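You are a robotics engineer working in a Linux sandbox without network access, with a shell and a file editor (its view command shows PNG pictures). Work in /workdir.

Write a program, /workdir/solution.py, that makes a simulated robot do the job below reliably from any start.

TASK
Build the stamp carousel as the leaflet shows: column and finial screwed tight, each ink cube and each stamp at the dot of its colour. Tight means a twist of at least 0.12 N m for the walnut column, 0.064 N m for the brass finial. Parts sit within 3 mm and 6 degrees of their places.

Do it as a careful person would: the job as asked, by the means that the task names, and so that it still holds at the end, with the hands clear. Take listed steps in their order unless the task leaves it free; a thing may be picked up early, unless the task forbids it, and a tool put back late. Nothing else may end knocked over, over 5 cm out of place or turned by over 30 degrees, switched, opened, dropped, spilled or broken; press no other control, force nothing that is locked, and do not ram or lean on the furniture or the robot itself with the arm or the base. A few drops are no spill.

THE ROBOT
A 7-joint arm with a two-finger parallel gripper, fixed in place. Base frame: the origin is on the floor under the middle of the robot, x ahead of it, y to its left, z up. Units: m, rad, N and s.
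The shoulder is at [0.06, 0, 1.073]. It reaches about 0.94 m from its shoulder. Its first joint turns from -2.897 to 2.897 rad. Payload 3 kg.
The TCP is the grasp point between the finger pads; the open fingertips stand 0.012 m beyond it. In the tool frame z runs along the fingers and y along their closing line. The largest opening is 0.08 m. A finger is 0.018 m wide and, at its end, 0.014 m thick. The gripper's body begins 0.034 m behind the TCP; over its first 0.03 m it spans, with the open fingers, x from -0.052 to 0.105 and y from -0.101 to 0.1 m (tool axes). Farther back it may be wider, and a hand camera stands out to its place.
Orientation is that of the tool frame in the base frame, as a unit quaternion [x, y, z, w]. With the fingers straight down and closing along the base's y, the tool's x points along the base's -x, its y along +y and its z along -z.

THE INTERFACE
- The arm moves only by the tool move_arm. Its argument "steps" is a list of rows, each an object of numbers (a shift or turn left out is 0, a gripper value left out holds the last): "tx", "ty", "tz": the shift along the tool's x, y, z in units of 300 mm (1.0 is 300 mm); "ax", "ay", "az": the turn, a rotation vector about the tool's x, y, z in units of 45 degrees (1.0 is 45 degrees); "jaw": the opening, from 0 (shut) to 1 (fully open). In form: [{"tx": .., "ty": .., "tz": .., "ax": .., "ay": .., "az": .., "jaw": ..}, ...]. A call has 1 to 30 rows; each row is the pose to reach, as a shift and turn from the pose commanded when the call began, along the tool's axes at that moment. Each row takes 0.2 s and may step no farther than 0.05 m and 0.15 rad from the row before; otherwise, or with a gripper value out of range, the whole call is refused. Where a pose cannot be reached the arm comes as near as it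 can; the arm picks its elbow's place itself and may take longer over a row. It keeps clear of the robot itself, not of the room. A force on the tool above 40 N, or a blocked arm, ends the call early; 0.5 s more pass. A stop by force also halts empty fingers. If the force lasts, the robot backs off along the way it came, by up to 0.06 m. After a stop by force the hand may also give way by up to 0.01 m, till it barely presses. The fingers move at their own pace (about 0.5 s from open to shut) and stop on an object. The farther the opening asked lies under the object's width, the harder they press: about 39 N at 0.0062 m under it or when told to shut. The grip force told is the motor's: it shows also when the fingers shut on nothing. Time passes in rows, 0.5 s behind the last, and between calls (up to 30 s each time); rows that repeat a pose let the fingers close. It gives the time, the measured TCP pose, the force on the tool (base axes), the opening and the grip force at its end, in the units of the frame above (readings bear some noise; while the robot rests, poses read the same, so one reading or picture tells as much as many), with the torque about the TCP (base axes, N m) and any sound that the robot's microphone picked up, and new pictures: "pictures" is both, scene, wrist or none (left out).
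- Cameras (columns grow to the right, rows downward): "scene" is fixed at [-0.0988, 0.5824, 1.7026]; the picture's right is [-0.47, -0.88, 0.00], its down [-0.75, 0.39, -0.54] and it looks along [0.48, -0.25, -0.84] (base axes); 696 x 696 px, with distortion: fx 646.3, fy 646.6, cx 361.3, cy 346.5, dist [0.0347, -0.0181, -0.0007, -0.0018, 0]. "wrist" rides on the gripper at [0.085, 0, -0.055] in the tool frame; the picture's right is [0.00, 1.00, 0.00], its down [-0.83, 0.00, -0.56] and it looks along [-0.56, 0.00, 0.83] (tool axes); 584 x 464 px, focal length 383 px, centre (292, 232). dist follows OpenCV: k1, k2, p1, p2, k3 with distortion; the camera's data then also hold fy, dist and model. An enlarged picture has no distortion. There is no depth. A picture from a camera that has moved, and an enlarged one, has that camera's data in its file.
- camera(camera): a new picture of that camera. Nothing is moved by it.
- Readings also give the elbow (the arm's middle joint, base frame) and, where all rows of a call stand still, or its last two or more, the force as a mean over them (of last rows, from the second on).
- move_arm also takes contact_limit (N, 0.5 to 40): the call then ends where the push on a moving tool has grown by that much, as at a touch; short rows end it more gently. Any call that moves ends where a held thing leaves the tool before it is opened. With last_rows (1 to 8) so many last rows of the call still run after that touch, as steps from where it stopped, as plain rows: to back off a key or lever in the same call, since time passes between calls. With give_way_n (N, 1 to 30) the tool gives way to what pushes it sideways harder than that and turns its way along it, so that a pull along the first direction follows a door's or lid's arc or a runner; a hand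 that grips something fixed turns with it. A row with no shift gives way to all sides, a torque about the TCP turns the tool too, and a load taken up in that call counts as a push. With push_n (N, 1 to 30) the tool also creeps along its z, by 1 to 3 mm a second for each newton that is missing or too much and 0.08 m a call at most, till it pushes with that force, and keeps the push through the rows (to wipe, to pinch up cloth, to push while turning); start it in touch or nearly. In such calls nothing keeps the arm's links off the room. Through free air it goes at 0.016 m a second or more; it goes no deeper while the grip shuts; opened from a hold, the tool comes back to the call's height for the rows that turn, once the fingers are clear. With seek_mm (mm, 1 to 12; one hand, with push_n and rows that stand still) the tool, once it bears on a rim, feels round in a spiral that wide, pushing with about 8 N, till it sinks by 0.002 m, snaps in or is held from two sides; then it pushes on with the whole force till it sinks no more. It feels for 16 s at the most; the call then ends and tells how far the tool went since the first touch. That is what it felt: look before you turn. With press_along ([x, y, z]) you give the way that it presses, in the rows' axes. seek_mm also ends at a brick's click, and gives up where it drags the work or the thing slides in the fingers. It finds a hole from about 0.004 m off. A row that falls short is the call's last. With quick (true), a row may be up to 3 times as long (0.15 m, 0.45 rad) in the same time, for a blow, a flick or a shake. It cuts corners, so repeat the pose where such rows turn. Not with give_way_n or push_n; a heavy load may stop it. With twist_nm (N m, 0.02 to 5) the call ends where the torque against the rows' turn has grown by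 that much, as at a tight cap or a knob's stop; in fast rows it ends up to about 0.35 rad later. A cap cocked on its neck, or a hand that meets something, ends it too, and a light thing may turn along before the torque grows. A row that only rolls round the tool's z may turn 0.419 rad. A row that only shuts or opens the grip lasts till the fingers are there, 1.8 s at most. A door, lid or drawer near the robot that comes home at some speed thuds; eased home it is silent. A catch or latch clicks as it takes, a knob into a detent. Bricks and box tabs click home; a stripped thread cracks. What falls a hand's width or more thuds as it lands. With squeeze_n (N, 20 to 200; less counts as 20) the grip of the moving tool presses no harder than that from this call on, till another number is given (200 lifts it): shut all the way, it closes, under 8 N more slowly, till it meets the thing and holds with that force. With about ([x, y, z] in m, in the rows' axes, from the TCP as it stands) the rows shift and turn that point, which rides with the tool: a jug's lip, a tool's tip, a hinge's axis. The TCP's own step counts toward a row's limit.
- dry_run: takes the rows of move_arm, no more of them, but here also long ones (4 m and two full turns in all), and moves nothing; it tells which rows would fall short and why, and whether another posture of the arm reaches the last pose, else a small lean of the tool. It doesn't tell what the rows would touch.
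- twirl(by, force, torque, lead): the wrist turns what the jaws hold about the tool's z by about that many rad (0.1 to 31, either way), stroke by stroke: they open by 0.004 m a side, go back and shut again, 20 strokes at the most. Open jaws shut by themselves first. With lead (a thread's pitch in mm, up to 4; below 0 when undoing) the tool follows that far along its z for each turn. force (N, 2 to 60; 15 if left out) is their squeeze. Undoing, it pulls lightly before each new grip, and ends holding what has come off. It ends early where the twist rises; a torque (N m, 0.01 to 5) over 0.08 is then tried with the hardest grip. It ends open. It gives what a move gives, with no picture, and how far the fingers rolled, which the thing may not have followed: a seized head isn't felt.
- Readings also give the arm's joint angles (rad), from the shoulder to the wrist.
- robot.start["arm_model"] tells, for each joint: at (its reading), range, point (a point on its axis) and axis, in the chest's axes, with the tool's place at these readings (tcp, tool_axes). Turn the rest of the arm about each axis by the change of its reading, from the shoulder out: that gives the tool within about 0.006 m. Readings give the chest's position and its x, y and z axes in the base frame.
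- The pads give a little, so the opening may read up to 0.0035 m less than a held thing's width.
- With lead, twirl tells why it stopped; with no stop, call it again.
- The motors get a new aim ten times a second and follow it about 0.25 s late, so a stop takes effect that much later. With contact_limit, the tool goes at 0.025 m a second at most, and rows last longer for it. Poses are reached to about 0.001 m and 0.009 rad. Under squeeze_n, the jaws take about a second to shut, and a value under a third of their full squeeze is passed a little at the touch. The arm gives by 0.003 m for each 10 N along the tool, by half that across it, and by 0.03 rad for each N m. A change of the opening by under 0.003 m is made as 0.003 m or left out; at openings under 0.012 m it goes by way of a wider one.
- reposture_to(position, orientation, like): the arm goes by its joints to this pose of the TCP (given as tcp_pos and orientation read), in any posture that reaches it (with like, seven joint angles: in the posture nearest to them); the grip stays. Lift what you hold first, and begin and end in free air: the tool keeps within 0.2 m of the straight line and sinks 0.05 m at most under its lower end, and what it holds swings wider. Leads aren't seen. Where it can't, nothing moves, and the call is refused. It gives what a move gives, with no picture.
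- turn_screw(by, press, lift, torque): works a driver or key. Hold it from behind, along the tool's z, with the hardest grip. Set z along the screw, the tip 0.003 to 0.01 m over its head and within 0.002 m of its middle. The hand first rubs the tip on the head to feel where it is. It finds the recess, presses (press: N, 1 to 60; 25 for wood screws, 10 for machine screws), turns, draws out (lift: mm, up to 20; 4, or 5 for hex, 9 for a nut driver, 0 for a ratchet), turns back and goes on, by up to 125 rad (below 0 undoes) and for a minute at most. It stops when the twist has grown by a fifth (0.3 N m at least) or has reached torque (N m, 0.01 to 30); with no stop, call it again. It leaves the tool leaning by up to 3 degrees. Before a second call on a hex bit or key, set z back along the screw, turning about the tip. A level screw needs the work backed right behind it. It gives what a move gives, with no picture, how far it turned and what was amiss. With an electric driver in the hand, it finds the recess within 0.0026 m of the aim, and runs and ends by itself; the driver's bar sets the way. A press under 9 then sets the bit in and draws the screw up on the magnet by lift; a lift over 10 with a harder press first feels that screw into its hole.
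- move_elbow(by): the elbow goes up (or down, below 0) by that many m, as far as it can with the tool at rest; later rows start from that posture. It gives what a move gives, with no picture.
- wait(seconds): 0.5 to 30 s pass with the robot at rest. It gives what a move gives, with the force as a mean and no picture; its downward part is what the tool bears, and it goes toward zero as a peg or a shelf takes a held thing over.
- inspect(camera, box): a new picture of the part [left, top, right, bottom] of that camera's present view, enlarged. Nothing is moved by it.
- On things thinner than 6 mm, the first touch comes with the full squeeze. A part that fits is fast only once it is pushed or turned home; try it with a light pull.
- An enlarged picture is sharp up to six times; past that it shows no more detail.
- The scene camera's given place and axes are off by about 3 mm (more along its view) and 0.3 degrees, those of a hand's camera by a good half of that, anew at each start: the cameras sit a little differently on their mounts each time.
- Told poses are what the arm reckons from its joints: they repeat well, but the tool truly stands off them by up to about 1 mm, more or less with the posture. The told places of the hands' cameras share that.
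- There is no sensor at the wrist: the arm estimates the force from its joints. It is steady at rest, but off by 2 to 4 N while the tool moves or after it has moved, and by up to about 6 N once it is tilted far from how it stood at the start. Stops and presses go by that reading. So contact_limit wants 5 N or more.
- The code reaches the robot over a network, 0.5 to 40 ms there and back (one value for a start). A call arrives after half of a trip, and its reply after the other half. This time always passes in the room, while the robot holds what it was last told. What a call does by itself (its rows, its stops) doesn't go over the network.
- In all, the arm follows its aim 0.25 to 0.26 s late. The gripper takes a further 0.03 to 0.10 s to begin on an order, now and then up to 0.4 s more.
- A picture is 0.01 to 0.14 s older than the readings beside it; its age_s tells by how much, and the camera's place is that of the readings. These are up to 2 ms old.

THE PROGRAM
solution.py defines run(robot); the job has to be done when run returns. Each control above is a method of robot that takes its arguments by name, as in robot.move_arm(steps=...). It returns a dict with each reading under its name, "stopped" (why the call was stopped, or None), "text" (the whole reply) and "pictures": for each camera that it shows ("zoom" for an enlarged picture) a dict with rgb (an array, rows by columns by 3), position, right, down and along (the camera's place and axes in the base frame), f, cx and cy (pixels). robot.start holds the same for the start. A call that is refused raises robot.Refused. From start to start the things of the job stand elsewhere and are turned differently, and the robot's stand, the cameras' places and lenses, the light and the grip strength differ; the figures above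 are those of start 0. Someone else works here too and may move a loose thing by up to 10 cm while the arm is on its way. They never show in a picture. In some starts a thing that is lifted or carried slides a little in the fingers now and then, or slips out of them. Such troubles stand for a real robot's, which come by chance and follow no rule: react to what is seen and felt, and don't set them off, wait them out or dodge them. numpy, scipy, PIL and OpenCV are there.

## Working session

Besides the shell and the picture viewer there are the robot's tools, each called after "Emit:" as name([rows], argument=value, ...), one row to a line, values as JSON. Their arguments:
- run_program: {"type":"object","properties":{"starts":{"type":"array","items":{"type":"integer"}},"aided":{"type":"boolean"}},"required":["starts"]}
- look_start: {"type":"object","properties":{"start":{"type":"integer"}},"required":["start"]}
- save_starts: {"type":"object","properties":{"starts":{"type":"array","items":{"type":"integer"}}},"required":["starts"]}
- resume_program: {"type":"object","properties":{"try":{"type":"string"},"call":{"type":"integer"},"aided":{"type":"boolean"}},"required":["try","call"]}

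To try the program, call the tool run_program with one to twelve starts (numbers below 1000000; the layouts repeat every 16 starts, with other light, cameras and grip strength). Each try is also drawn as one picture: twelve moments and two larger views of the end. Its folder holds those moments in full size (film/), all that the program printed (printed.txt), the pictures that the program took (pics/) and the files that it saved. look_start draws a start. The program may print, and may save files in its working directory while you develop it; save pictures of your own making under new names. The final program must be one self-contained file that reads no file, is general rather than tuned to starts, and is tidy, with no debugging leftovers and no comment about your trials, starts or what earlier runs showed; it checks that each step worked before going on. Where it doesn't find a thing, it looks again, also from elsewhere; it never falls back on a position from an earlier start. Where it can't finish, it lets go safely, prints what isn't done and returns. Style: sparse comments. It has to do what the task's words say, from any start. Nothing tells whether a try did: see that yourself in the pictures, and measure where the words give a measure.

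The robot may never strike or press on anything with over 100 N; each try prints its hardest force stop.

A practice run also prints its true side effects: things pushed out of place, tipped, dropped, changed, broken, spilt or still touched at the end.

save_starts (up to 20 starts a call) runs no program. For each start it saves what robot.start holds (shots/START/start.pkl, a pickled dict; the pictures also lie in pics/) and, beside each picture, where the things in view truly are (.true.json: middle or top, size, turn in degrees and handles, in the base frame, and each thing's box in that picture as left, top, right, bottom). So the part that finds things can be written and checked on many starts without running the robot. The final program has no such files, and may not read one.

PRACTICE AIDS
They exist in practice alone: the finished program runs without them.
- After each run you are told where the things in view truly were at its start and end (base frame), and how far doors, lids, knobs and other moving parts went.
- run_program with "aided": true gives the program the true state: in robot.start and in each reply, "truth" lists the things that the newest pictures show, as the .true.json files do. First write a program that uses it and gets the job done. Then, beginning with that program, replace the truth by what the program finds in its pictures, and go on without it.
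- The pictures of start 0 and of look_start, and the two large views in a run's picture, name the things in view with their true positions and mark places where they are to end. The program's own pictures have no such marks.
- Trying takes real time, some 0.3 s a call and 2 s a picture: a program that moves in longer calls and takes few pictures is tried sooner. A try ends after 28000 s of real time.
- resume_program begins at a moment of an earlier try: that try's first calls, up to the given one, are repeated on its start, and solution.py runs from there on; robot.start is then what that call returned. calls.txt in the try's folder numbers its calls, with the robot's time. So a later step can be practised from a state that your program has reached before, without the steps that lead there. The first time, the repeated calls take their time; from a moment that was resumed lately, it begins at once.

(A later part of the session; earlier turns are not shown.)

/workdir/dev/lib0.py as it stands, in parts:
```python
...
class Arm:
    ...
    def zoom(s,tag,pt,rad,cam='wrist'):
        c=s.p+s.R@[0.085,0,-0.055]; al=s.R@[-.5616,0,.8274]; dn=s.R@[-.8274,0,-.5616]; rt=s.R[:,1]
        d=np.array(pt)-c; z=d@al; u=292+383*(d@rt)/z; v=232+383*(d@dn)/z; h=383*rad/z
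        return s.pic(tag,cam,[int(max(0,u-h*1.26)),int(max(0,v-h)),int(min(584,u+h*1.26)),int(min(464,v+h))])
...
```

View /workdir/dev/t.png

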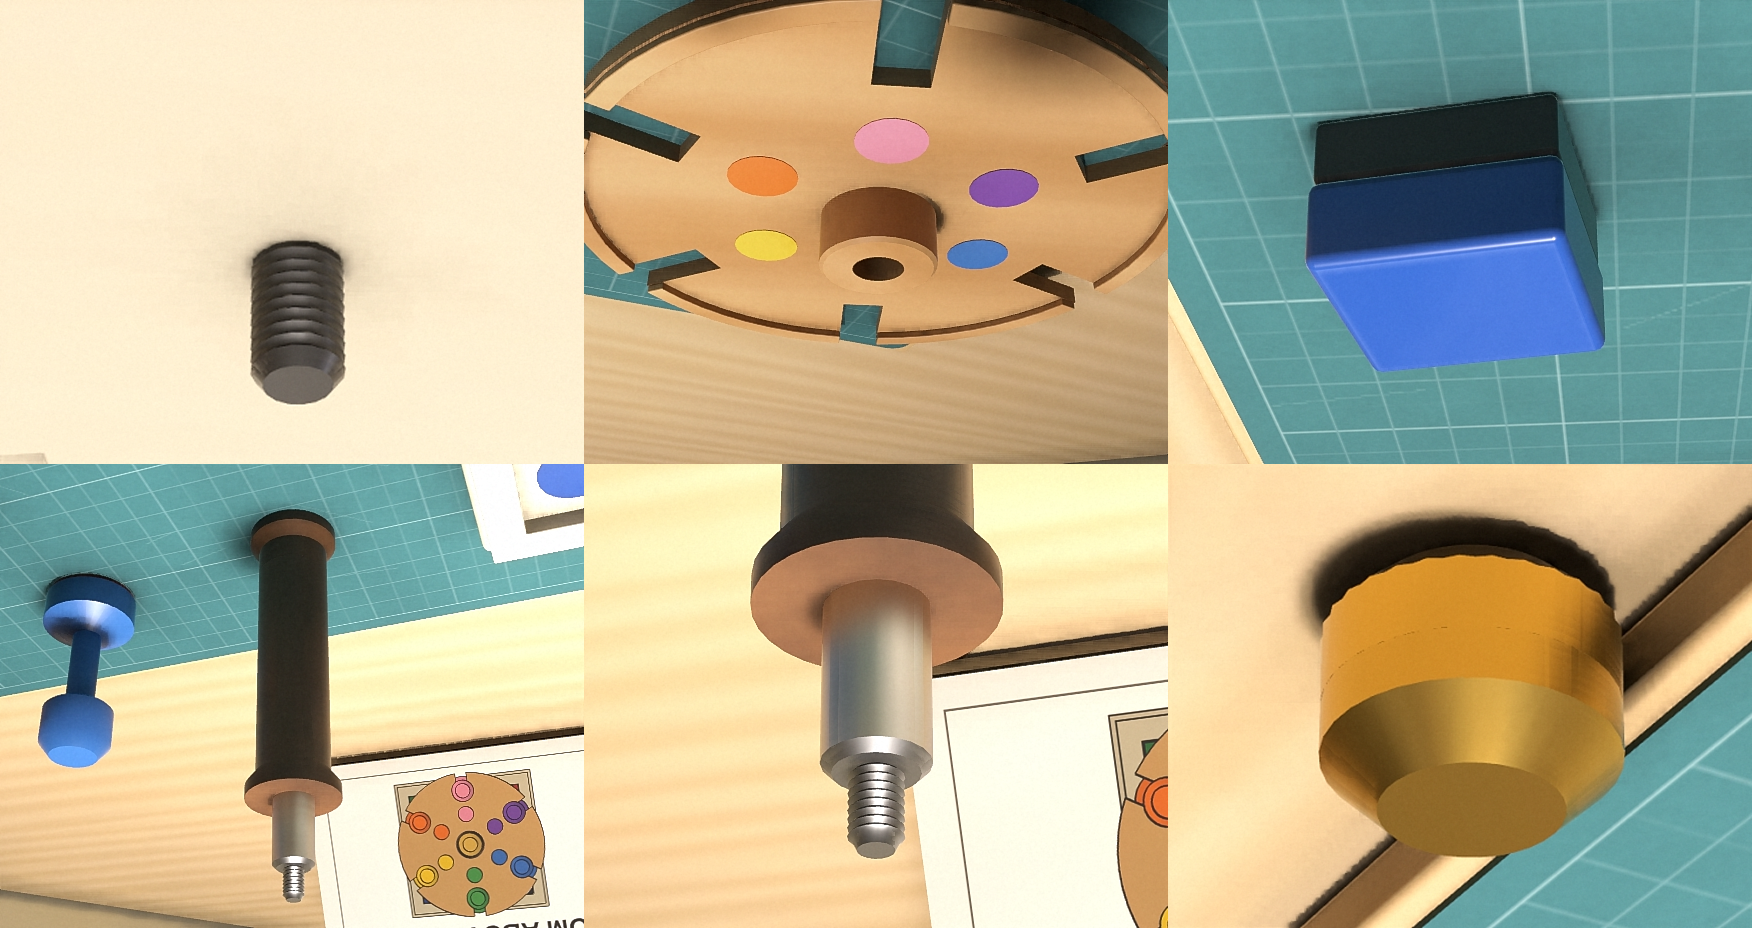

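```bash
cd /workdir; cat > dev/meas.py <<'E'
import cv2,numpy as np,glob,json,pickle,sys
from scipy.spatial.transform import Rotation as Rot
from scipy.optimize import least_squares
from scipy.ndimage import map_coordinates
def load(f):
    j=json.load(open(f[:-3]+'json')); j['rgb']=cv2.imread(f)[...,::-1]; return j
class V:
    def __init__(s,p):
        s.rgb=p['rgb']; s.c=np.array(p['position']); A=np.array([p['right'],p['down'],p['along']]); u,_,vt=np.linalg.svd(A); s.A=u@vt
        s.f,s.cx,s.cy=p['f'],p['cx'],p['cy']; s.g=cv2.GaussianBlur(np.sqrt(s.rgb.astype(np.float32)+4),(0,0),0.8)
    def cam(s,m): return s.c+s.A.T@m[:3]*1e-3, Rot.from_rotvec(m[3:]*1e-3).as_matrix().T@s.A
    def proj(s,P,m):
        c,A=s.cam(m); q=(P-c)@A.T; return np.c_[s.cx-0.5+s.f*q[:,0]/q[:,2],s.cy-0.5+s.f*q[:,1]/q[:,2]]
def circ(r,z,n=48,c=(0,0)):
    t=np.arange(n)*2*np.pi/n; return np.c_[c[0]+r*np.cos(t),c[1]+r*np.sin(t),np.full(n,z)],np.c_[-np.sin(t),np.cos(t),0*t]
def seg(a,b,n=8):
    a,b=np.array(a,float),np.array(b,float); t=(np.arange(n)+1)/(n+1); return a+np.outer(t,b-a),np.tile((b-a)/(np.linalg.norm(b-a)+1e-9),(n,1))
def sq(h,z,c=(0,0),n=10):
    k=[(1,1),(-1,1),(-1,-1),(1,-1)]; return [seg((c[0]+h*k[i][0],c[1]+h*k[i][1],z),(c[0]+h*k[i-1][0],c[1]+h*k[i-1][1],z),n) for i in range(4)]
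def lathe(prof,c,skip=()):
    out=[circ(r,z) for i,(r,z) in enumerate(prof) if i not in skip]
    rho=np.hypot(c[0],c[1]); th=np.arctan2(c[1],c[0])
    for (r0,z0),(r1,z1) in zip(prof,prof[1:]):
        if z1-z0>3.0 and abs(r1-r0)<0.3*(z1-z0):
            d=np.arccos(np.clip((r0+(r1-r0)/(z1-z0)*(c[2]-z0))/rho,-1,1))
            for a in (th+d,th-d): out.append(seg((r0*np.cos(a),r0*np.sin(a),z0),(r1*np.cos(a),r1*np.sin(a),z1),12))
    return out
def lin(prof):
    r,z=np.array(prof).T; z=np.maximum.accumulate(z)+np.arange(len(z))*1e-6
    return lambda P:np.hypot(P[...,0],P[...,1])<np.interp(P[...,2],z+np.r_[.1,np.zeros(len(z)-2),-.1]-0.05,r,left=-1,right=-1)-0.15
def fit(views,model,dims,free,pose,mount=None,freem=False,Ls=(10,6,4,3,3,2),out='dev/t.png',show=(0,1),freez=True):
    names=list(free); x=np.r_[pose,[dims[k] for k in names],np.zeros(6) if mount is None else mount]; x0=x.copy(); n=len(names)
    def un(x): return x[:3]*1e-3,Rot.from_rotvec([0,0,x[3]]).as_matrix(),{**dims,**dict(zip(names,x[4:4+n]))},x[4+n:]
    def pts(x,v):
        p,R,d,m=un(x); c=R.T@(v.cam(m)[0]-p)*1e3; e,ins=model(d,c)
        P=np.vstack([a for a,b in e]); T=np.vstack([b for a,b in e]); return P,T,c,ins,p,R,m
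    for L in Ls:
        C=[]
        for v in views:
            P,T,c,ins,p,R,m=pts(x,v); D=c-P; D/=np.linalg.norm(D,axis=1)[:,None]
            vis=~ins(P[:,None]+D[:,None]*np.r_[np.arange(.5,12,.5),np.arange(12,150,2)][None,:,None]).any(1)
            u=v.proj(p+P@R.T*1e-3,m); t=v.proj(p+(P+T*.1)@R.T*1e-3,m)-u; t/=np.linalg.norm(t,axis=1)[:,None]+1e-9; nn=np.c_[-t[:,1],t[:,0]]
            s=np.arange(-L-1,L+1.01,.5); S=u[:,None,None]+nn[:,None,None]*s[None,:,None,None]+t[:,None,None]*np.arange(-2,3)[None,None,:,None]
            I=np.stack([map_coordinates(v.g[...,k],[S[...,1],S[...,0]],order=1,mode='nearest').mean(2) for k in range(3)],-1)
            G=np.linalg.norm(I[:,2:]-I[:,:-2],axis=2); s=s[1:-1]; k=(G*np.exp(-.5*(s/L)**2)).argmax(1); ok=vis&(k>0)&(k<len(s)-1)&(u>3).all(1)&(u[:,0]<581)&(u[:,1]<461); k=np.clip(k,1,len(s)-2); i=np.arange(len(k))
            a,b,c_=G[i,k-1],G[i,k],G[i,k+1]; off=s[k]+.5*np.clip(.5*(a-c_)/(a-2*b+c_-1e-9),-1,1); ok&=b>0.2
            C.append((ok,u+nn*off[:,None],nn,u,vis))
        def res(x):
            r=[]
            for v,(ok,q,nn,_,_) in zip(views,C):
                P,T,c,ins,p,R,m=pts(x,v); r.append((((v.proj(p+P@R.T*1e-3,m)-q)*nn).sum(1))[ok] if len(P)==len(ok) else np.zeros(ok.sum()))
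            w=np.r_[0.01,0.01,0.01 if freez else 300,0.01,np.full(n,0.2),np.full(6,0.3 if freem else 300)]
            return np.concatenate(r+[(x-x0)*w])
        sol=least_squares(res,x,loss='soft_l1',f_scale=0.5,max_nfev=15); x=sol.x
    r=res(x); print('pose',np.round(x[:3],2),round(np.degrees(x[3]),2),'mount',np.round(x[4+n:],2),'med',np.median(abs(r)).round(2),len(r)); print({k:round(float(v),2) for k,v in zip(names,x[4:])})
    ims=[]
    for i in show:
        im=cv2.resize(views[i].rgb[...,::-1],None,fx=1.5,fy=1.5); ok,q,nn,u,vis=C[i]
        for a,o in zip(u[vis],ok[vis]): cv2.circle(im,tuple(((a+.5)*1.5*16).astype(int)),20,(0,255,0) if o else (0,0,255),-1,cv2.LINE_AA,4)
        ims.append(im)
    if ims: cv2.imwrite(out,np.hstack(ims))
    return x
def foot(d,c):
    e=sq(d['top'],d['h'],n=24)
    for sx in (-1,1):
        for sy in (-1,1):
            o=(sx*d['pitch'],sy*d['pitch']); e+=sq(d['rec'],d['h'],o)+sq(d['rec'],d['fl'],o)+[circ(d['dot'],d['dz'],32,(sx*d['dp'],sy*d['dp']))]
    e+=lathe([(4,d['h']),(4,d['h']+10.5),(d['tip'],d['st'])],c,skip=(0,1))
    def ins(P):
        a=np.abs(P[...,:2]); rec=(np.abs(a-d['pitch']).max(-1)<d['rec']+.1)&(P[...,2]>d['fl']-.1)
        return (a.max(-1)<d['top']-.1)&(P[...,2]<d['h']-.1)&~rec
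    return e,ins
def wheel(d,c):
    e=[]
    for k in range(6):
        R=Rot.from_rotvec([0,0,k*np.pi/3]).as_matrix()
        l=[circ(d['dot'],d['dz'],24,(d['dr'],0)),seg((d['n0'],-d['w'],d['h']),(d['n0'],d['w'],d['h']),5),seg((d['n0'],-d['w'],0),(d['n0'],d['w'],0),5)]
        for s in(-1,1):
            l+=[seg((d['n0'],s*d['w'],z),(74,s*d['w'],z),6) for z in (0,d['h'])]
        t=np.radians(np.linspace(8,52,12))
        for r,z in ((d['R'],d['lip']),(d['Ri'],d['lip']),(d['Ri'],d['h'])): l.append((np.c_[r*np.cos(t),r*np.sin(t),0*t+z],np.c_[-np.sin(t),np.cos(t),0*t]))
        e+=[(a@R.T,b@R.T) for a,b in l]
    e+=lathe([(d['hub'],d['h']),(d['hub'],d['hz']),(d['hub2'],d['H'])],c)+[circ(d['hole'],d['H'])]
    def ins(P):
        r=np.hypot(P[...,0],P[...,1]); a=(np.arctan2(P[...,1],P[...,0])+np.pi/6)%(np.pi/3)-np.pi/6; z=P[...,2]
        notch=(r*np.cos(a)>d['n0']-.1)&(abs(r*np.sin(a))<d['w']+.1)
        return ((r<d['R']-.1)&~notch&(z<np.where(r>d['Ri']+.1,d['lip'],d['h'])-.1))|((r<d['hub']-.2)&(z<d['hz']-.1))
    return e,ins
if __name__=='__main__':
    F=sorted(glob.glob('runs/004_start1/pics/*zoom.png')); vs=[V(load(f)) for f in F]
    d=dict(top=72,h=18,pitch=45,rec=17.5,fl=13,dot=11,dz=13,dp=45,tip=3,st=30)
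    x=fit(vs[:7],foot,d,d,[482,342,749,np.radians(-44)],freem=True,Ls=(14,10,6,4,3,2,2),freez=False,show=(6,)); m=x[-6:]
    d=dict(dot=8,dz=6,dr=35,n0=56,w=6.5,h=6,R=80,Ri=76,lip=9,hub=15,hz=19,hub2=14,H=20,hole=6.5)
    x=fit(vs[8:15],wheel,d,d,[271,592,749,np.radians(-25+30)],mount=m,freem=True,Ls=(14,10,6,4,3,2,2),freez=False,out='dev/t2.png',show=(6,))
    cv2.imwrite('dev/t.png',np.hstack([cv2.imread('dev/t.png'),cv2.imread('dev/t2.png')]))
E
time python3 dev/meas.py
```

```text
pose [481.92 341.61 749.  ] -44.3 mount [-0.61 -1.42  0.62 -3.48  1.25  0.09] med 0.28 3351
{'top': 72.04, 'h': 18.62, 'pitch': 43.95, 'rec': 16.74, 'fl': 18.56, 'dot': 11.0, 'dz': 13.0, 'dp': 45.0, 'tip': 2.88, 'st': 30.9}
pose [270.87 590.99 749.  ] 5.57 mount [-1.58 -1.63 -8.04 -2.93  5.22 -1.97] med 0.24 4704
{'dot': 8.76, 'dz': 5.3, 'dr': 35.24, 'n0': 55.0, 'w': 6.46, 'h': 5.11, 'R': 82.5, 'Ri': 76.93, 'lip': 7.28, 'hub': 15.53, 'hz': 19.51, 'hub2': 15.52, 'H': 20.28, 'hole': 6.66}
real	0m24.571s
user	0m28.976s
sys	0m0.389s
```

View /workdir/dev/t.png

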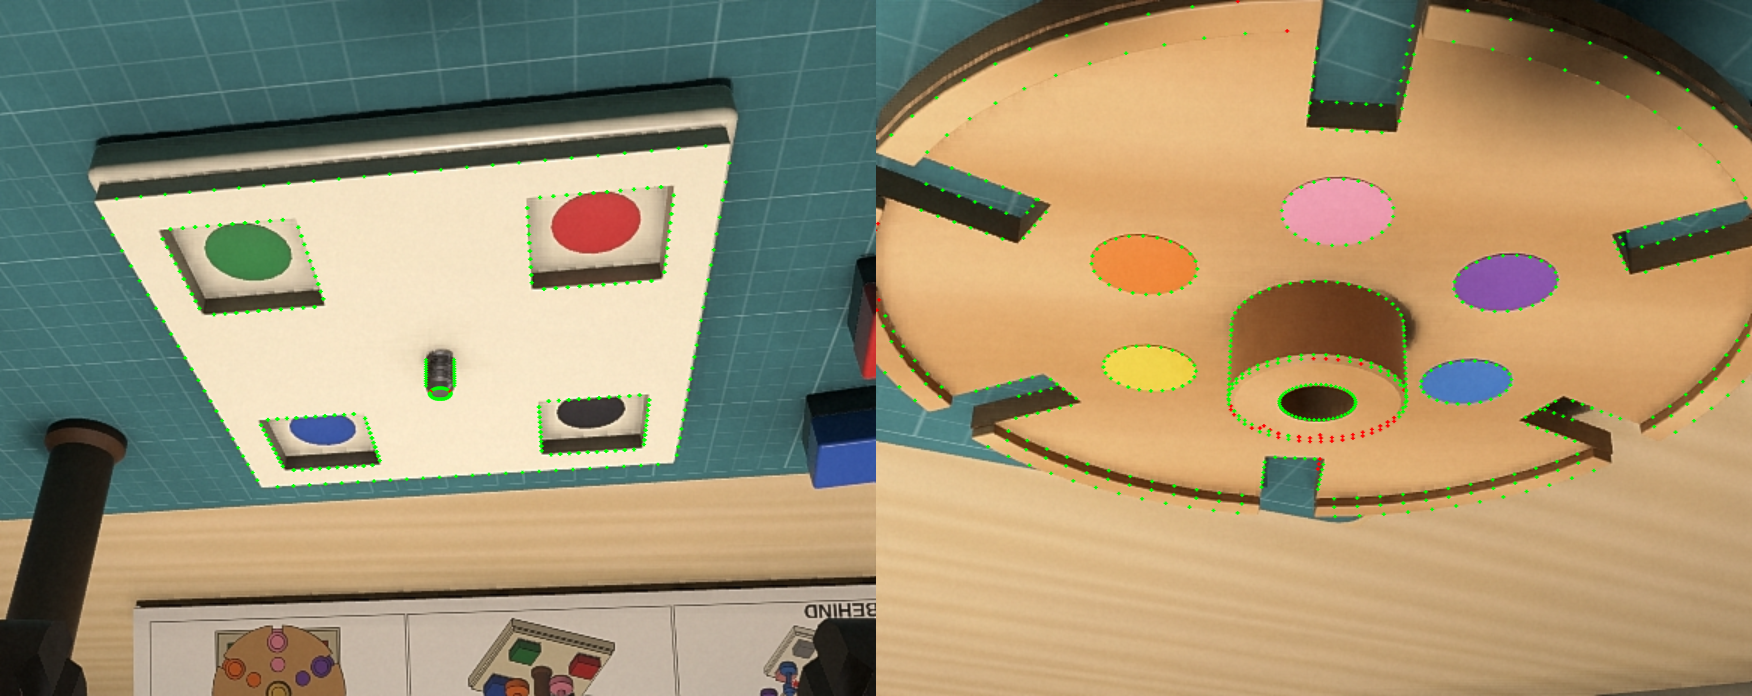

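```bash
cd /workdir; cat > dev/meas2.py <<'E'
from meas import *
F=sorted(glob.glob('runs/004_start1/pics/*zoom.png')); vs=[V(load(f)) for f in F]
d=dict(top=72,h=18,pitch=44,rec=16.75,fl=13,dot=10.5,dz=12.9,dp=44,tip=2.9,st=30)
def foot2(d,c):
    e,ins=foot({**d,'dz':d['fl']+.1},c); return e,ins
x=fit(vs[:7],foot2,d,[k for k in d if k not in('dz','h')],[482,341.6,749.5,np.radians(-44.3)],mount=[-.6,-1.4,.6,-3.5,1.2,0],freem=True,Ls=(5,4,3,2,2),show=(6,)); m=x[-6:]
d=dict(dot=8.5,dz=5.1,dr=34,n0=53,w=6.3,h=5,R=80,Ri=75,lip=7,hub=15,hz=19,hub2=14,H=20,hole=6.5)
x=fit(vs[8:15],wheel,d,[k for k in d if k not in('hz','hub2')],[271,591.5,749,np.radians(5.5)],mount=m,Ls=(8,6,4,3,2,2),out='dev/t2.png',show=(6,))
def cube(d,c):
    e=sq(d['lid'],d['z1'])+sq(d['low'],0)+sq(d['lid']-.3,d['H']-.3)
    for sx in(-1,1):
        for sy in(-1,1): e+=[seg((sx*(d['lid']-.3),sy*(d['lid']-.3),d['z1']),(sx*(d['lid']-.3),sy*(d['lid']-.3),d['H']),4)]
    return e,lambda P:(abs(P[...,:2]).max(-1)<np.where(P[...,2]>d['z1'],d['lid']-.5,d['low']-.2))&(P[...,2]<d['H']-.5)
d=dict(lid=16,low=15.5,z1=10,H=21)
fit(vs[15:17],cube,d,d,[437,490,749,np.radians(-36)],mount=m,Ls=(14,10,6,4,3),out='dev/t3.png',show=(1,),freez=False)
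fit(vs[17:20],cube,d,d,[389,440,749,np.radians(-36)],mount=m,Ls=(14,10,6,4,3),show=(),freez=False)
def lm(n,skip=()):
    def f(d,c):
        pr=[(d.get(f'r{i}'),d.get(f'z{i}')) for i in range(n)]
        pr=[(r if r is not None else pr[i-1][0], z if z is not None else pr[i-1][1]) for i,(r,z) in enumerate(pr)]
        return lathe(pr,c,skip),lin(pr)
    return f
d=dict(r0=14,z0=0,z1=4,r2=11,z2=7,z3=88,r4=14,z4=92,z5=95,r6=6,r7=6,z7=115,r8=4.5,z8=116.5,r9=3,r10=3,z10=124,r11=2,z11=125)
fit(vs[20:26],lm(12,(9,)),d,[k for k in d if k!='z0'],[620,291,749,0],mount=m,Ls=(20,14,10,6,4,3),out='dev/t4.png',show=(1,4),freez=False)
d=dict(r0=12,z0=0,r1=13,z1=2,z2=16,r3=8,z3=21)
fit(vs[26:27],lm(4),d,['z1','z2','r3'],[399,201,740,0],mount=m,Ls=(30,20,14,10,6,4,3),out='dev/t5.png',show=(0,),freez=False)
r=lambda f:cv2.imread('dev/'+f+'.png')
im=np.vstack([np.hstack([r('t2'),r('t3'),]),r('t4')]); im=np.hstack([im,np.vstack([r('t'),r('t5')])])
cv2.imwrite('dev/t.png',cv2.resize(im,None,fx=.7,fy=.7,interpolation=cv2.INTER_AREA))
E
time python3 dev/meas2.py
```

```text
pose [481.93 341.6  749.48] -44.29 mount [-0.69 -1.33  1.28 -2.8   1.55  0.06] med 0.25 3720
{'top': 71.84, 'pitch': 43.86, 'rec': 16.73, 'fl': 12.42, 'dot': 10.86, 'dp': 43.87, 'tip': 2.87, 'st': 30.25}
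pose [270.86 591.04 749.51] 5.39 mount [-0.63 -1.44  1.28 -2.8   1.55  0.06] med 0.25 4664
{'dot': 8.43, 'dz': 5.21, 'dr': 33.92, 'n0': 52.91, 'w': 6.24, 'h': 5.01, 'R': 79.48, 'Ri': 74.1, 'lip': 7.02, 'hub': 14.95, 'H': 19.96, 'hole': 6.41}
pose [437.54 489.77 749.  ] -36.26 mount [-0.69 -1.33  1.28 -2.8   1.55  0.06] med 0.47 168
{'lid': 15.98, 'low': 14.58, 'z1': 10.23, 'H': 21.63}
pose [388.93 439.6  749.  ] -36.39 mount [-0.69 -1.33  1.28 -2.8   1.55  0.06] med 0.52 258
{'lid': 16.15, 'low': 14.61, 'z1': 10.9, 'H': 20.86}
pose [619.48 291.61 749.  ] 31.13 mount [-0.66 -1.33  1.28 -2.8   1.55  0.06] med 1.46 1444
{'r0': 13.92, 'z1': 3.1, 'r2': -42.63, 'z2': -3.49, 'z3': 87.76, 'r4': 14.05, 'z4': 92.09, 'z5': 94.97, 'r6': 5.84, 'r7': 5.87, 'z7': 115.25, 'r8': 4.38, 'z8': 116.48, 'r9': 2.71, 'r10': 3.06, 'z10': 123.83, 'r11': 2.2, 'z11': 124.81}
pose [400.59 199.72 740.  ] -0.3 mount [-0.69 -1.33  1.28 -2.8   1.55  0.06] med 0.24 144
{'z1': -0.06, 'z2': 15.91, 'r3': 8.03}
real	0m22.446s
user	0m29.570s
sys	0m0.244s
```

View /workdir/dev/t.png

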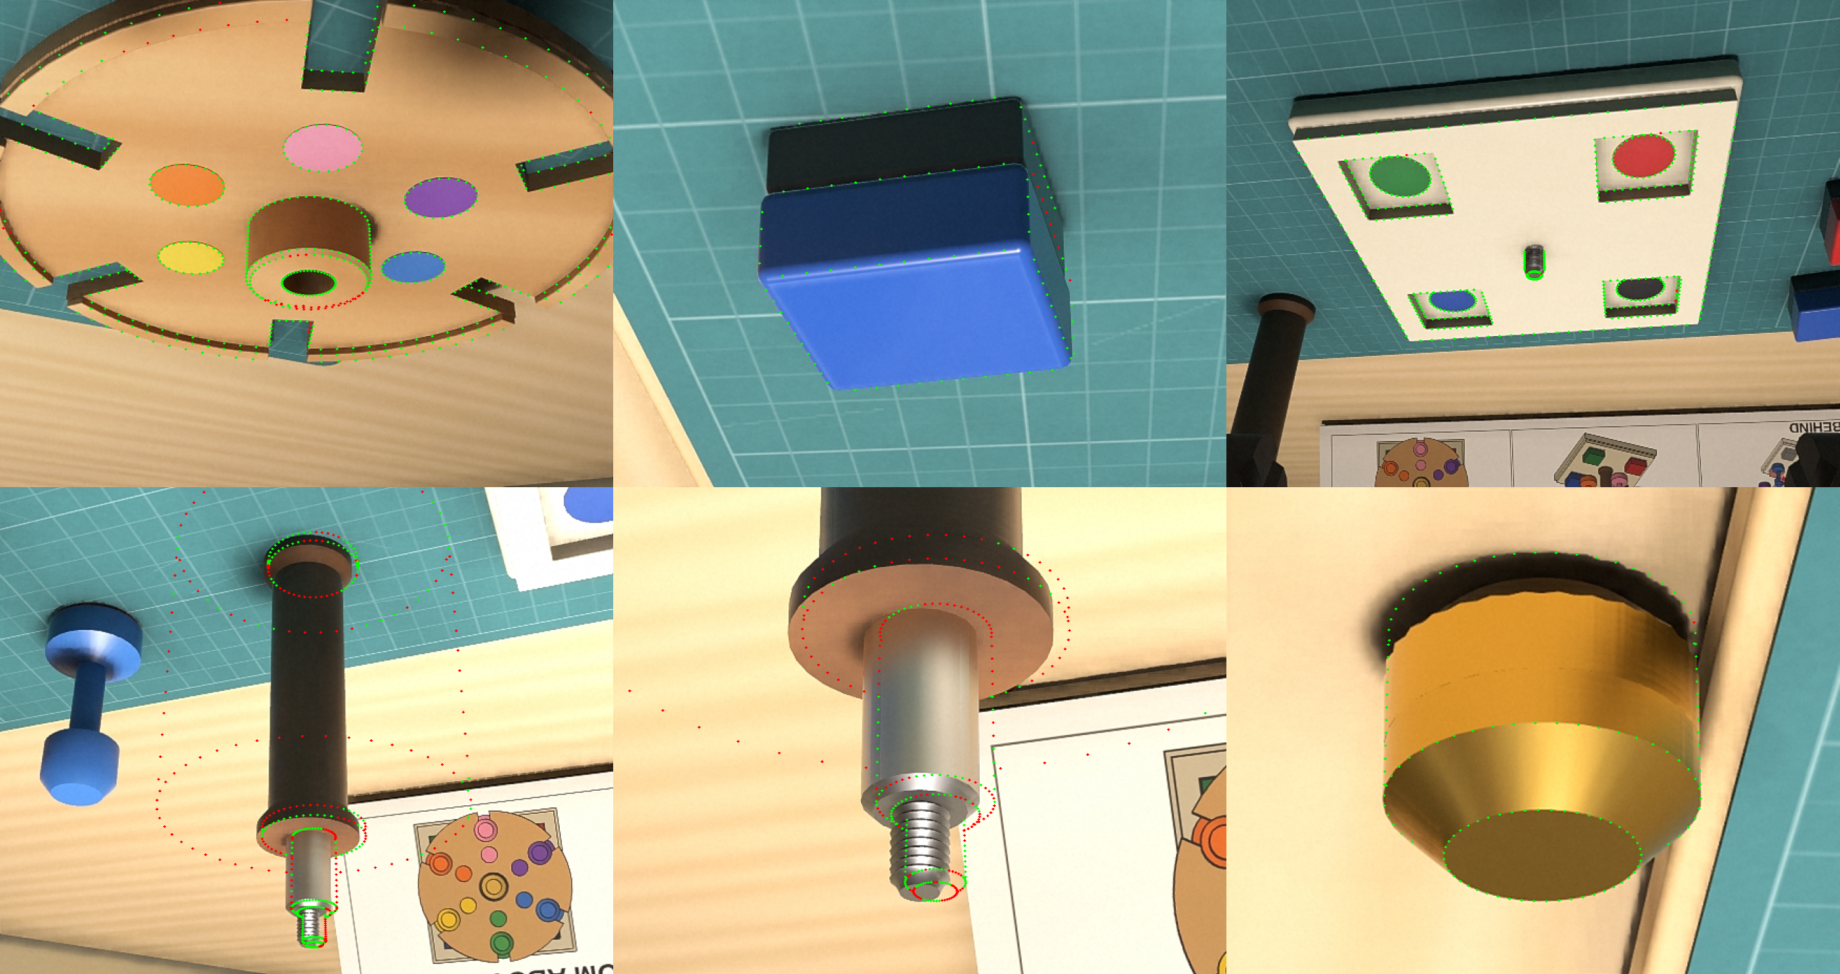

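```bash
cd /workdir; sed -i 's/np.full(n,0.2)/np.full(n,1.5)/' dev/meas.py; cat > dev/meas3.py <<'E'
from meas import *
F=sorted(glob.glob('runs/004_start1/pics/*zoom.png')); vs=[V(load(f)) for f in F]
m=[-0.69,-1.33,1.28,-2.8,1.55,0.06]
def lm(n,skip=()):
    def f(d,c):
        pr=[]
        for i in range(n): pr.append((d.get(f'r{i}',pr[-1][0] if pr else 0),d.get(f'z{i}',pr[-1][1] if pr else 0)))
        return lathe(pr,c,skip),lin(pr)
    return f
d=dict(r0=14,z0=0,z1=4,r2=11,z2=7,z3=88,r4=14,z4=92,z5=95,r6=6,r7=6,z7=115,r8=4.5,z8=116.5,r9=3,r10=3,z10=124,r11=2,z11=125)
x=fit(vs[20:23],lm(12,(9,)),d,[],[620,291,749.5,0],mount=m,Ls=(10,6,4,3),show=(),freez=False)
x=fit(vs[21:22]+vs[24:25],lm(12,(9,)),d,[],x[:4],mount=m,Ls=(10,6,4,3),show=(),freez=False)
fit(vs[21:22]+vs[24:25],lm(12,(9,)),d,[k for k in d if k!='z0'],x[:4],mount=m,Ls=(8,6,4,3),out='dev/t4.png',show=(0,1),freez=False)
F=sorted(glob.glob('runs/003_start15/pics/*zoom.png')); v2=[V(load(f)) for f in F]
d=dict(r0=16,z0=2,z1=12,r2=5,z2=17,z3=41,r4=12,z4=44,z5=58,r6=7.5,z6=64)
x=fit(v2[16:17],lm(7),d,[],[456,-279,749.5,0],Ls=(20,14,10,6,4,3),show=(),freez=False)
fit(v2[16:17],lm(7),d,d,x[:4],Ls=(14,10,6,4,3),out='dev/t5.png',show=(0,),freez=False)
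x=fit(v2[17:18],lm(7),d,[],[505,-347,749.5,0],Ls=(20,14,10,6,4,3),show=(),freez=False)
fit(v2[17:18],lm(7),d,d,x[:4],Ls=(14,10,6,4,3),out='dev/t3.png',show=(0,),freez=False)
r=lambda f:cv2.imread('dev/'+f+'.png')
im=np.vstack([r('t4'),np.hstack([r('t5'),r('t3')])])
cv2.imwrite('dev/t.png',cv2.resize(im,None,fx=.7,fy=.7,interpolation=cv2.INTER_AREA))
E
time python3 dev/meas3.py
```

```text
pose [620.46 290.46 749.32] -3.27 mount [-0.72 -1.33  1.28 -2.8   1.55  0.06] med 0.87 1245
{}
pose [619.63 290.1  749.32] -13.9 mount [-0.69 -1.33  1.28 -2.8   1.55  0.06] med 0.81 635
{}
pose [620.14 290.36 749.32] -85.18 mount [-0.69 -1.33  1.28 -2.8   1.55  0.06] med 0.0 746
{'r0': 14.0, 'z1': 4.0, 'r2': 11.0, 'z2': 7.0, 'z3': 88.0, 'r4': 14.0, 'z4': 92.0, 'z5': 95.0, 'r6': 6.0, 'r7': 6.0, 'z7': 115.0, 'r8': 4.5, 'z8': 116.5, 'r9': 3.0, 'r10': 3.0, 'z10': 124.0, 'r11': 2.0, 'z11': 125.0}
pose [ 453.33 -276.79  749.5 ] 8.5 mount [-0.  0. -0. -0. -0. -0.] med 0.75 216
{}
pose [ 453.39 -276.69  749.5 ] 8.42 mount [ 0. -0.  0. -0.  0.  0.] med 0.27 232
{'r0': 15.68, 'z0': 0.61, 'z1': 12.14, 'r2': 4.88, 'z2': 17.09, 'z3': 41.0, 'r4': 11.84, 'z4': 44.65, 'z5': 58.65, 'r6': 7.91, 'z6': 63.6}
pose [ 502.97 -348.88  749.5 ] 13.09 mount [-0.  0. -0. -0.  0.  0.] med 0.64 216
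{}
pose [ 502.96 -348.92  749.5 ] 12.76 mount [-0. -0.  0. -0. -0. -0.] med 0.27 226
{'r0': 15.82, 'z0': 2.11, 'z1': 12.04, 'r2': 4.83, 'z2': 16.81, 'z3': 41.0, 'r4': 11.82, 'z4': 44.12, 'z5': 58.38, 'r6': 7.78, 'z6': 63.41}
real	0m5.571s
user	0m6.380s
sys	0m0.198s
```

View /workdir/dev/t.png

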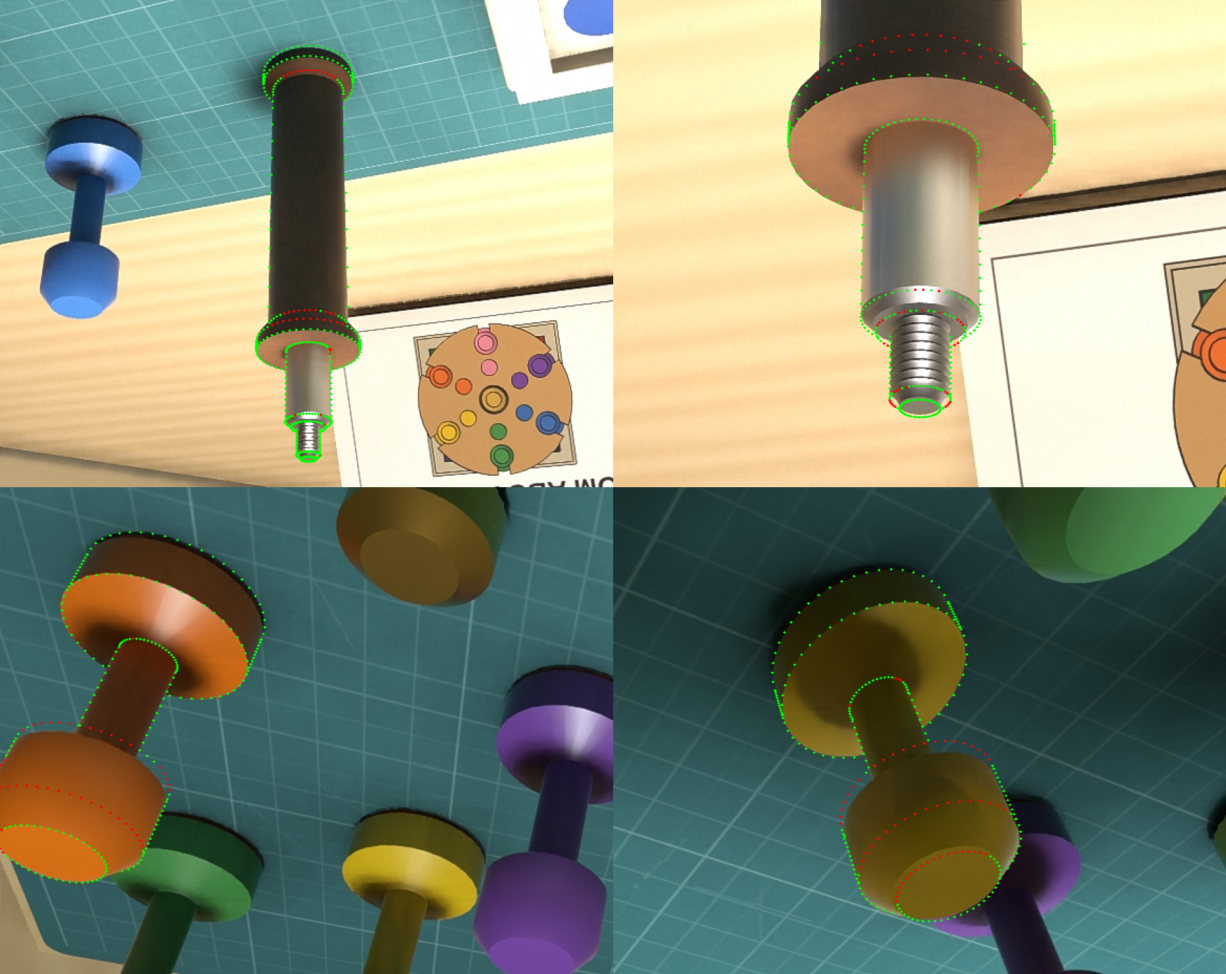

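```bash
cd /workdir; cat > dev/lib1.py <<'E'
import numpy as np, pickle, time
from scipy.spatial.transform import Rotation as Rot
LOG=open('log.txt','w')
def log(*a): print(*a,file=LOG,flush=True)
def down(yaw, tilt=0.0):
    c,s=np.cos(yaw),np.sin(yaw)
    return np.array([[c,s,0],[s,-c,0],[0,0,-1.]])@Rot.from_rotvec([0,tilt,0]).as_matrix()
def azim(p): return np.arctan2(p[1],p[0]-.06)
class Arm:
    def __init__(s,robot):
        s.robot=robot; s.take(robot.start); s.log=[]
    def take(s,r):
        s.r=r
        if 'tcp_pos' in r:
            s.p=np.array(r['tcp_pos']); s.R=Rot.from_quat(r['orientation']).as_matrix(); s.q=np.array(r['joint angles'])
        return r
    def poses(s,poses,jaw=None,**kw):
        while poses:
            part,poses=poses[:30],poses[30:]; rows=[]
            for pp,RR in part:
                t=s.R.T@(pp-s.p)/0.3; a=Rot.from_matrix(s.R.T@RR).as_rotvec()/(np.pi/4)
                row=dict(zip(('tx','ty','tz','ax','ay','az'),map(float,np.r_[t,a])))
                if jaw is not None: row['jaw']=jaw/0.08
                rows.append(row)
            r=s.take(s.robot.move_arm(steps=rows,**{'pictures':'none',**kw}))
            if r['stopped']: break
        return r
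    def go(s,p,R=None,jaw=None,step=0.045,hold=0,**kw):
        p=np.array(p,float); R=s.R if R is None else R
        p0,R0=s.p.copy(),s.R.copy(); y0=np.arctan2(R0[1,1],R0[0,1])+np.pi/2; y1=np.arctan2(R[1,1],R[0,1])+np.pi/2
        f=lambda y,p:(y-azim(p)-.78)%(2*np.pi)+.78+azim(p)
        y0,y1=f(y0,p0),f(y1,p); e0=Rot.from_matrix(down(y0).T@R0).as_rotvec(); e1=Rot.from_matrix(down(y1).T@R).as_rotvec()
        n=max(1,int(np.ceil(max(np.linalg.norm(p-p0)/step,np.hypot(y1-y0,np.linalg.norm(e1-e0))/.13))))
        ps=[(p0+(p-p0)*k,down(y0+(y1-y0)*k)@Rot.from_rotvec(e0+(e1-e0)*k).as_matrix()) for k in np.arange(1,n+1)/n]
        s.tp=p
        return s.poses(ps+[ps[-1]]*hold,jaw,**kw)
    def fine(s,p,R):
        s.go(p,R)
        for k in range(3):
            if np.linalg.norm(s.p-p)<.0003: break
            s.go(p,R)
        s.show('fine%d'%k)
    def jaw(s,w,**kw): return s.take(s.robot.move_arm(steps=[{'jaw':w/.08}]*2,**{'pictures':'none',**kw}))
    def show(s,tag=''):
        r=s.r; ex=[l for l in r['text'].split('\n') if l.split(':')[0] not in ('clock','tcp_pos','orientation','contact_force','torque','opening','gripper_force','joint angles','elbow','chest position','chest axes',"joints allow a turn about the tool's z of")]
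        log(tag,r['clock'],s.p,'F',r['contact_force'],'T',r['torque'],'op',r['opening'],r['gripper_force'],'q',np.round(s.q[[2,6]],2),r['stopped'],ex)
    def pic(s,tag,cam='wrist',box=None):
        r=s.robot.inspect(camera=cam,box=box) if box is not None else s.robot.camera(camera=cam)
        s.T=truth(r); return r['pictures']['zoom' if box is not None else cam]
    def tr(s,*names):
        s.pic('', 'scene')
        for n in names: t=s.T.get(n); log('   ',n,t and (t['centre'],t['yaw'],t['tilt'],t['foot_top_z']))
def truth(r): return {t['name']:t for t in r['truth']}
E
cat dev/lib1.py - > solution.py <<'E'
def run(robot):
    a=Arm(robot); T=truth(robot.start); Z=np.array([0,0,1.])
    F=np.array(T['carousel foot']['centre']); C=np.array(T['walnut column']['centre'])
    at=lambda c,z:np.array([c[0],c[1],z])
    R=down(azim(C)+np.pi)
    a.go(at(C,.95),R,jaw=.04); a.take(robot.move_elbow(by=.3)); a.show('elbow')
    a.fine(at(C,.90),R); a.fine(at(C,.8585),R); a.jaw(0); a.show('grip')
    a.go(at(C,.91),R); a.show('lift'); a.pic('held')
    R=down(azim(F)+np.pi)
    a.go(at(F,.91),R); a.fine(at(F,.893),R); a.pic('over'); a.tr('walnut column')
    a.go(at(F,.872),R,step=.002,contact_limit=6); a.show('touch'); a.tr('walnut column','carousel foot')
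    a.take(robot.wait(seconds=.5)); a.show('wait')
    for k in range(4):
        a.take(robot.twirl(by=25,lead=1.25,torque=.16)); a.show('twirl'); a.tr('walnut column','carousel foot')
        log(a.r['text'] if k==0 else '')
        if 'twist' in a.r['text'] or 'tight' in a.r['text']: break
    a.pic('end')
E
```

```text
(no output)
```

Emit:
run_program(starts=[2], aided=true)

```text
start 2: the program ran to its end; ended at 243 s after 29 calls; force stops 0; side effects: none; picture: runs/005_start2/film.png
truly, at the start (base frame, m): carousel foot middle [0.276, 0.546, 0.764], turned 0.0 degrees; red ink cube middle [0.141, 0.551, 0.759], turned 8.0 degrees; green ink cube middle [0.133, 0.407, 0.759], turned -38.0 degrees; blue ink cube middle [0.141, 0.621, 0.759], turned 8.0 degrees; black ink cube middle [0.141, 0.476, 0.759], turned -6.0 degrees; notched wheel middle [-0.087, 0.59, 0.759], turned -90.0 degrees; pink flower stamp middle [0.586, 0.611, 0.781], turned 0.0 degrees; orange flower stamp middle [0.508, 0.436, 0.781], turned -21.0 degrees; yellow flower stamp middle [0.591, 0.531, 0.781], turned 0.0 degrees; green flower stamp middle [0.636, 0.455, 0.781], turned 155.0 degrees; blue flower stamp middle [0.491, 0.636, 0.781], turned -89.0 degrees; purple flower stamp middle [0.521, 0.562, 0.781], turned 136.0 degrees; walnut column middle [0.411, 0.606, 0.811], turned 0.0 degrees; brass finial middle [0.412, 0.424, 0.759], turned 97.0 degrees; teal craft board middle [0.276, 0.536, 0.751], turned 0.0 degrees
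truly, at the end (base frame, m): carousel foot middle [0.276, 0.546, 0.764], turned 0.0 degrees; red ink cube middle [0.141, 0.551, 0.759], turned 8.0 degrees; green ink cube middle [0.133, 0.407, 0.759], turned -38.0 degrees; blue ink cube middle [0.141, 0.621, 0.759], turned 8.0 degrees; black ink cube middle [0.141, 0.476, 0.759], turned -6.0 degrees; pink flower stamp middle [0.586, 0.611, 0.781], turned 0.0 degrees; orange flower stamp middle [0.508, 0.436, 0.781], turned -21.0 degrees; yellow flower stamp middle [0.591, 0.531, 0.781], turned 0.0 degrees; green flower stamp middle [0.636, 0.455, 0.781], turned 155.0 degrees; blue flower stamp middle [0.491, 0.636, 0.781], turned -89.0 degrees; purple flower stamp middle [0.521, 0.562, 0.781], turned 136.0 degrees; walnut column middle [0.276, 0.546, 0.829], turned 21.0 degrees; brass finial middle [0.412, 0.424, 0.759], turned 97.0 degrees; teal craft board middle [0.276, 0.536, 0.751], turned 0.0 degrees; leaflet middle [0.244, 0.897, 0.873], turned 5.0 degrees
```

```bash
cd /workdir; cat $(ls -d runs/* | tail -1)/log.txt; tail -12 $(ls -d runs/* | tail -1)/calls.txt
```

```text
elbow 3.2 [0.4111 0.6056 0.949 ] F [-0.2, -0.4, 0.0] T [0.13, -0.03, 0.04] op 0.0399 0.2 q [0.27 0.11] None ['out of reach, approached as far as the arm can: row 1']
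fine2 6.3 [0.4104 0.606  0.9003] F [0.6, 0.9, 0.0] T [-0.1, 0.05, 0.08] op 0.0399 0.1 q [0.26 0.13] None []
fine0 7.2 [0.4111 0.6059 0.8584] F [-0.2, -0.2, -1.2] T [0.03, -0.01, 0.05] op 0.0399 0.1 q [0.25 0.12] None []
grip 8.3 [0.4111 0.6058 0.8584] F [-0.1, -0.3, -1.0] T [0.01, -0.02, 0.05] op 0.0112 25.1 q [0.25 0.12] None ['mean force: [-0.11, -0.26, -0.91]']
lift 9.2 [0.4106 0.6057 0.9095] F [0.0, 0.9, -1.1] T [-0.1, 0.01, 0.0] op 0.0112 25.3 q [0.27 0.11] None []
fine2 13.5 [0.2756 0.5458 0.8933] F [0.1, 0.6, -1.2] T [0.0, 0.05, 0.17] op 0.0112 24.9 q [0.35 0.14] None []
    walnut column ([0.276, 0.546, 0.846], 8.0, 0, [0.784, 0.909])
touch 15.9 [0.276  0.5458 0.8816] F [-0.4, 1.2, -0.8] T [-0.15, 0.04, 0.16] op 0.0112 25.3 q [0.35 0.14] stopped in row 9: the force on the tool changed by as much as was asked; the commanded pose now lies on the row's line, as far along as the tool got ["stopped in row 9: the force on the tool changed by as much as was asked; the commanded pose now lies on the row's line, as far along as the tool got"]
    walnut column ([0.276, 0.546, 0.834], 9.0, 0, [0.772, 0.897])
    carousel foot ([0.276, 0.546, 0.764], 0.0, 0, [0.749, 0.779])
wait 17.0 [0.276  0.5458 0.8816] F [-0.2, 1.3, -1.1] T [-0.13, 0.01, 0.17] op 0.0112 24.7 q [0.35 0.14] None ['mean force: [-0.29, 1.27, -1.04]']
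twirl 84.4 [0.2761 0.5456 0.8778] F [-0.4, 2.4, -0.4] T [-0.19, 0.02, 0.21] op 0.0192 0.1 q [0.13 1.84] None ['mean force: [-0.46, 2.27, -0.49]', 'fingers rolled: 20.595', 'strokes: 8']
    walnut column ([0.276, 0.546, 0.83], -89.0, 0, [0.768, 0.893])
    carousel foot ([0.276, 0.546, 0.764], 0.0, 0, [0.749, 0.779])
clock: 84.4
tcp_pos: [0.2761, 0.5456, 0.8778]
orientation: [0.282, 0.959, -0.005, 0.006]
contact_force: [-0.4, 2.4, -0.4]
mean force: [-0.46, 2.27, -0.49]
torque: [-0.19, 0.02, 0.21]
opening: 0.0192
gripper_force: 0.1
joint angles: [1.07, 0.393, 0.129, 2.077, -0.098, 0.688, 1.836]
elbow: [0.1449, 0.1779, 1.3338]
chest position: [-0.0002, -0.0003, 1.0728]
chest axes: [[1.0, 0.0, 0.0], [0.0, 1.0, 0.0], [0.0, 0.0, 1.0]]
fingers rolled: 20.595
strokes: 8
twirl 117.5 [0.2762 0.5457 0.8776] F [-0.4, 0.4, 0.4] T [-0.03, -0.02, 0.07] op 0.0192 0.0 q [-0.03  0.31] it turns too hard, or the strokes slip, at about 0.14 N m ['mean force: [-0.3, 0.35, 0.37]', 'fingers rolled: 4.625', 'strokes: 4', 'stopped: it turns too hard, or the strokes slip, at about 0.14 N m']
    walnut column ([0.276, 0.546, 0.829], 24.0, 0, [0.767, 0.892])
    carousel foot ([0.276, 0.546, 0.764], 0.0, 0, [0.749, 0.779])

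twirl 184.6 [0.2767 0.5445 0.8791] F [0.0, 1.1, 0.1] T [-0.07, 0.03, 0.14] op 0.0192 0.1 q [-0.4   2.07] None ['mean force: [0.07, 0.58, -0.32]', 'fingers rolled: 14.486', 'strokes: 8']
    walnut column ([0.276, 0.546, 0.829], 21.0, 0, [0.767, 0.892])
    carousel foot ([0.276, 0.546, 0.764], 0.0, 0, [0.749, 0.779])

twirl 243.3 [0.2761 0.5451 0.8792] F [-0.2, -0.1, -0.5] T [0.03, -0.05, -0.02] op 0.0192 0.1 q [0.11 0.04] the twist at the wrist rose to the torque asked for ['mean force: [-0.18, -0.12, -0.49]', 'fingers rolled: 6.981', 'strokes: 7', 'stopped: the twist at the wrist rose to the torque asked for']
    walnut column ([0.276, 0.546, 0.829], 21.0, 0, [0.767, 0.892])
    carousel foot ([0.276, 0.546, 0.764], 0.0, 0, [0.749, 0.779])

18 15.9 s move_arm
19 15.9 s camera
20 17.0 s wait
21 84.4 s twirl
22 84.5 s camera
23 117.5 s twirl
24 117.5 s camera
25 184.6 s twirl
26 184.6 s camera
27 243.3 s twirl
28 243.4 s camera
29 243.4 s camera
```

```bash
cd /workdir; cat dev/lib1.py - > solution.py <<'E'
def run(robot):
    a=Arm(robot); F=np.array([.276,.546,0]); at=lambda c,z:np.array([c[0],c[1],z])
    a.jaw(.04); a.go(at(F,.93),a.R); R=down(azim(F)+5.9); a.go(at(F,.93),R); a.take(robot.move_elbow(by=.3))
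    a.fine(at(F,.90),R); a.fine(at(F,.768+.097),R)
    def roll(d,**kw):
        n=int(np.ceil(abs(d)/.1)); a.take(robot.move_arm(steps=[{'az':d*k/n/(np.pi/4)} for k in range(1,n+1)],pictures='none',**kw))
        yaw=np.arctan2(a.R[1,0],a.R[0,0]); log('roll',d,'yaw %.3f'%yaw,'q7',a.q[6],'F',a.r['contact_force'],'T',a.r['torque'],a.r['opening'],a.r['gripper_force'],(a.r['stopped'] or '')[:40],[l for l in a.r['text'].split('\n') if 'sound' in l or 'hear' in l])
    for k in range(3): roll(.1)
    a.jaw(0); a.show('grip')
    for k in range(8): roll(.4)
    a.tr('walnut column','carousel foot')
    for k in range(26):
        roll(.05)
        if k%5==4: a.tr('walnut column','carousel foot')
    for k in range(10): roll(-.03)
    a.tr('walnut column','carousel foot')
E
```

```text
(no output)
```

Emit:
resume_program(try="005_start2", call=22, aided=true)

```text
start 2: the program ran to its end; ended at 143 s after 68 calls; force stops 0; side effects: carousel column is still touched; picture: runs/006_start2/film.png
truly, at the start (base frame, m): carousel foot middle [0.276, 0.546, 0.764], turned 0.0 degrees; red ink cube middle [0.141, 0.551, 0.759], turned 8.0 degrees; green ink cube middle [0.133, 0.407, 0.759], turned -38.0 degrees; blue ink cube middle [0.141, 0.621, 0.759], turned 8.0 degrees; black ink cube middle [0.141, 0.476, 0.759], turned -6.0 degrees; notched wheel middle [-0.087, 0.59, 0.759], turned -90.0 degrees; pink flower stamp middle [0.586, 0.611, 0.781], turned 0.0 degrees; orange flower stamp middle [0.508, 0.436, 0.781], turned -21.0 degrees; yellow flower stamp middle [0.591, 0.531, 0.781], turned 0.0 degrees; green flower stamp middle [0.636, 0.455, 0.781], turned 155.0 degrees; blue flower stamp middle [0.491, 0.636, 0.781], turned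 -89.0 degrees; purple flower stamp middle [0.521, 0.562, 0.781], turned 136.0 degrees; walnut column middle [0.411, 0.606, 0.811], turned 0.0 degrees; brass finial middle [0.412, 0.424, 0.759], turned 97.0 degrees; teal craft board middle [0.276, 0.536, 0.751], turned 0.0 degrees
truly, at the end (base frame, m): carousel foot middle [0.275, 0.546, 0.764], turned -1.0 degrees; green ink cube middle [0.133, 0.407, 0.759], turned -38.0 degrees; black ink cube middle [0.141, 0.476, 0.759], turned -6.0 degrees; pink flower stamp middle [0.586, 0.611, 0.781], turned 0.0 degrees; orange flower stamp middle [0.508, 0.436, 0.781], turned -21.0 degrees; yellow flower stamp middle [0.591, 0.531, 0.781], turned 0.0 degrees; green flower stamp middle [0.636, 0.455, 0.781], turned 155.0 degrees; blue flower stamp middle [0.491, 0.637, 0.781], turned -89.0 degrees; purple flower stamp middle [0.521, 0.562, 0.781], turned 136.0 degrees; walnut column middle [0.275, 0.546, 0.829], turned 30.0 degrees; brass finial middle [0.412, 0.424, 0.759], turned 97.0 degrees; teal craft board middle [0.276, 0.536, 0.751], turned 0.0 degrees; leaflet middle [0.244, 0.897, 0.873], turned 5.0 degrees
```

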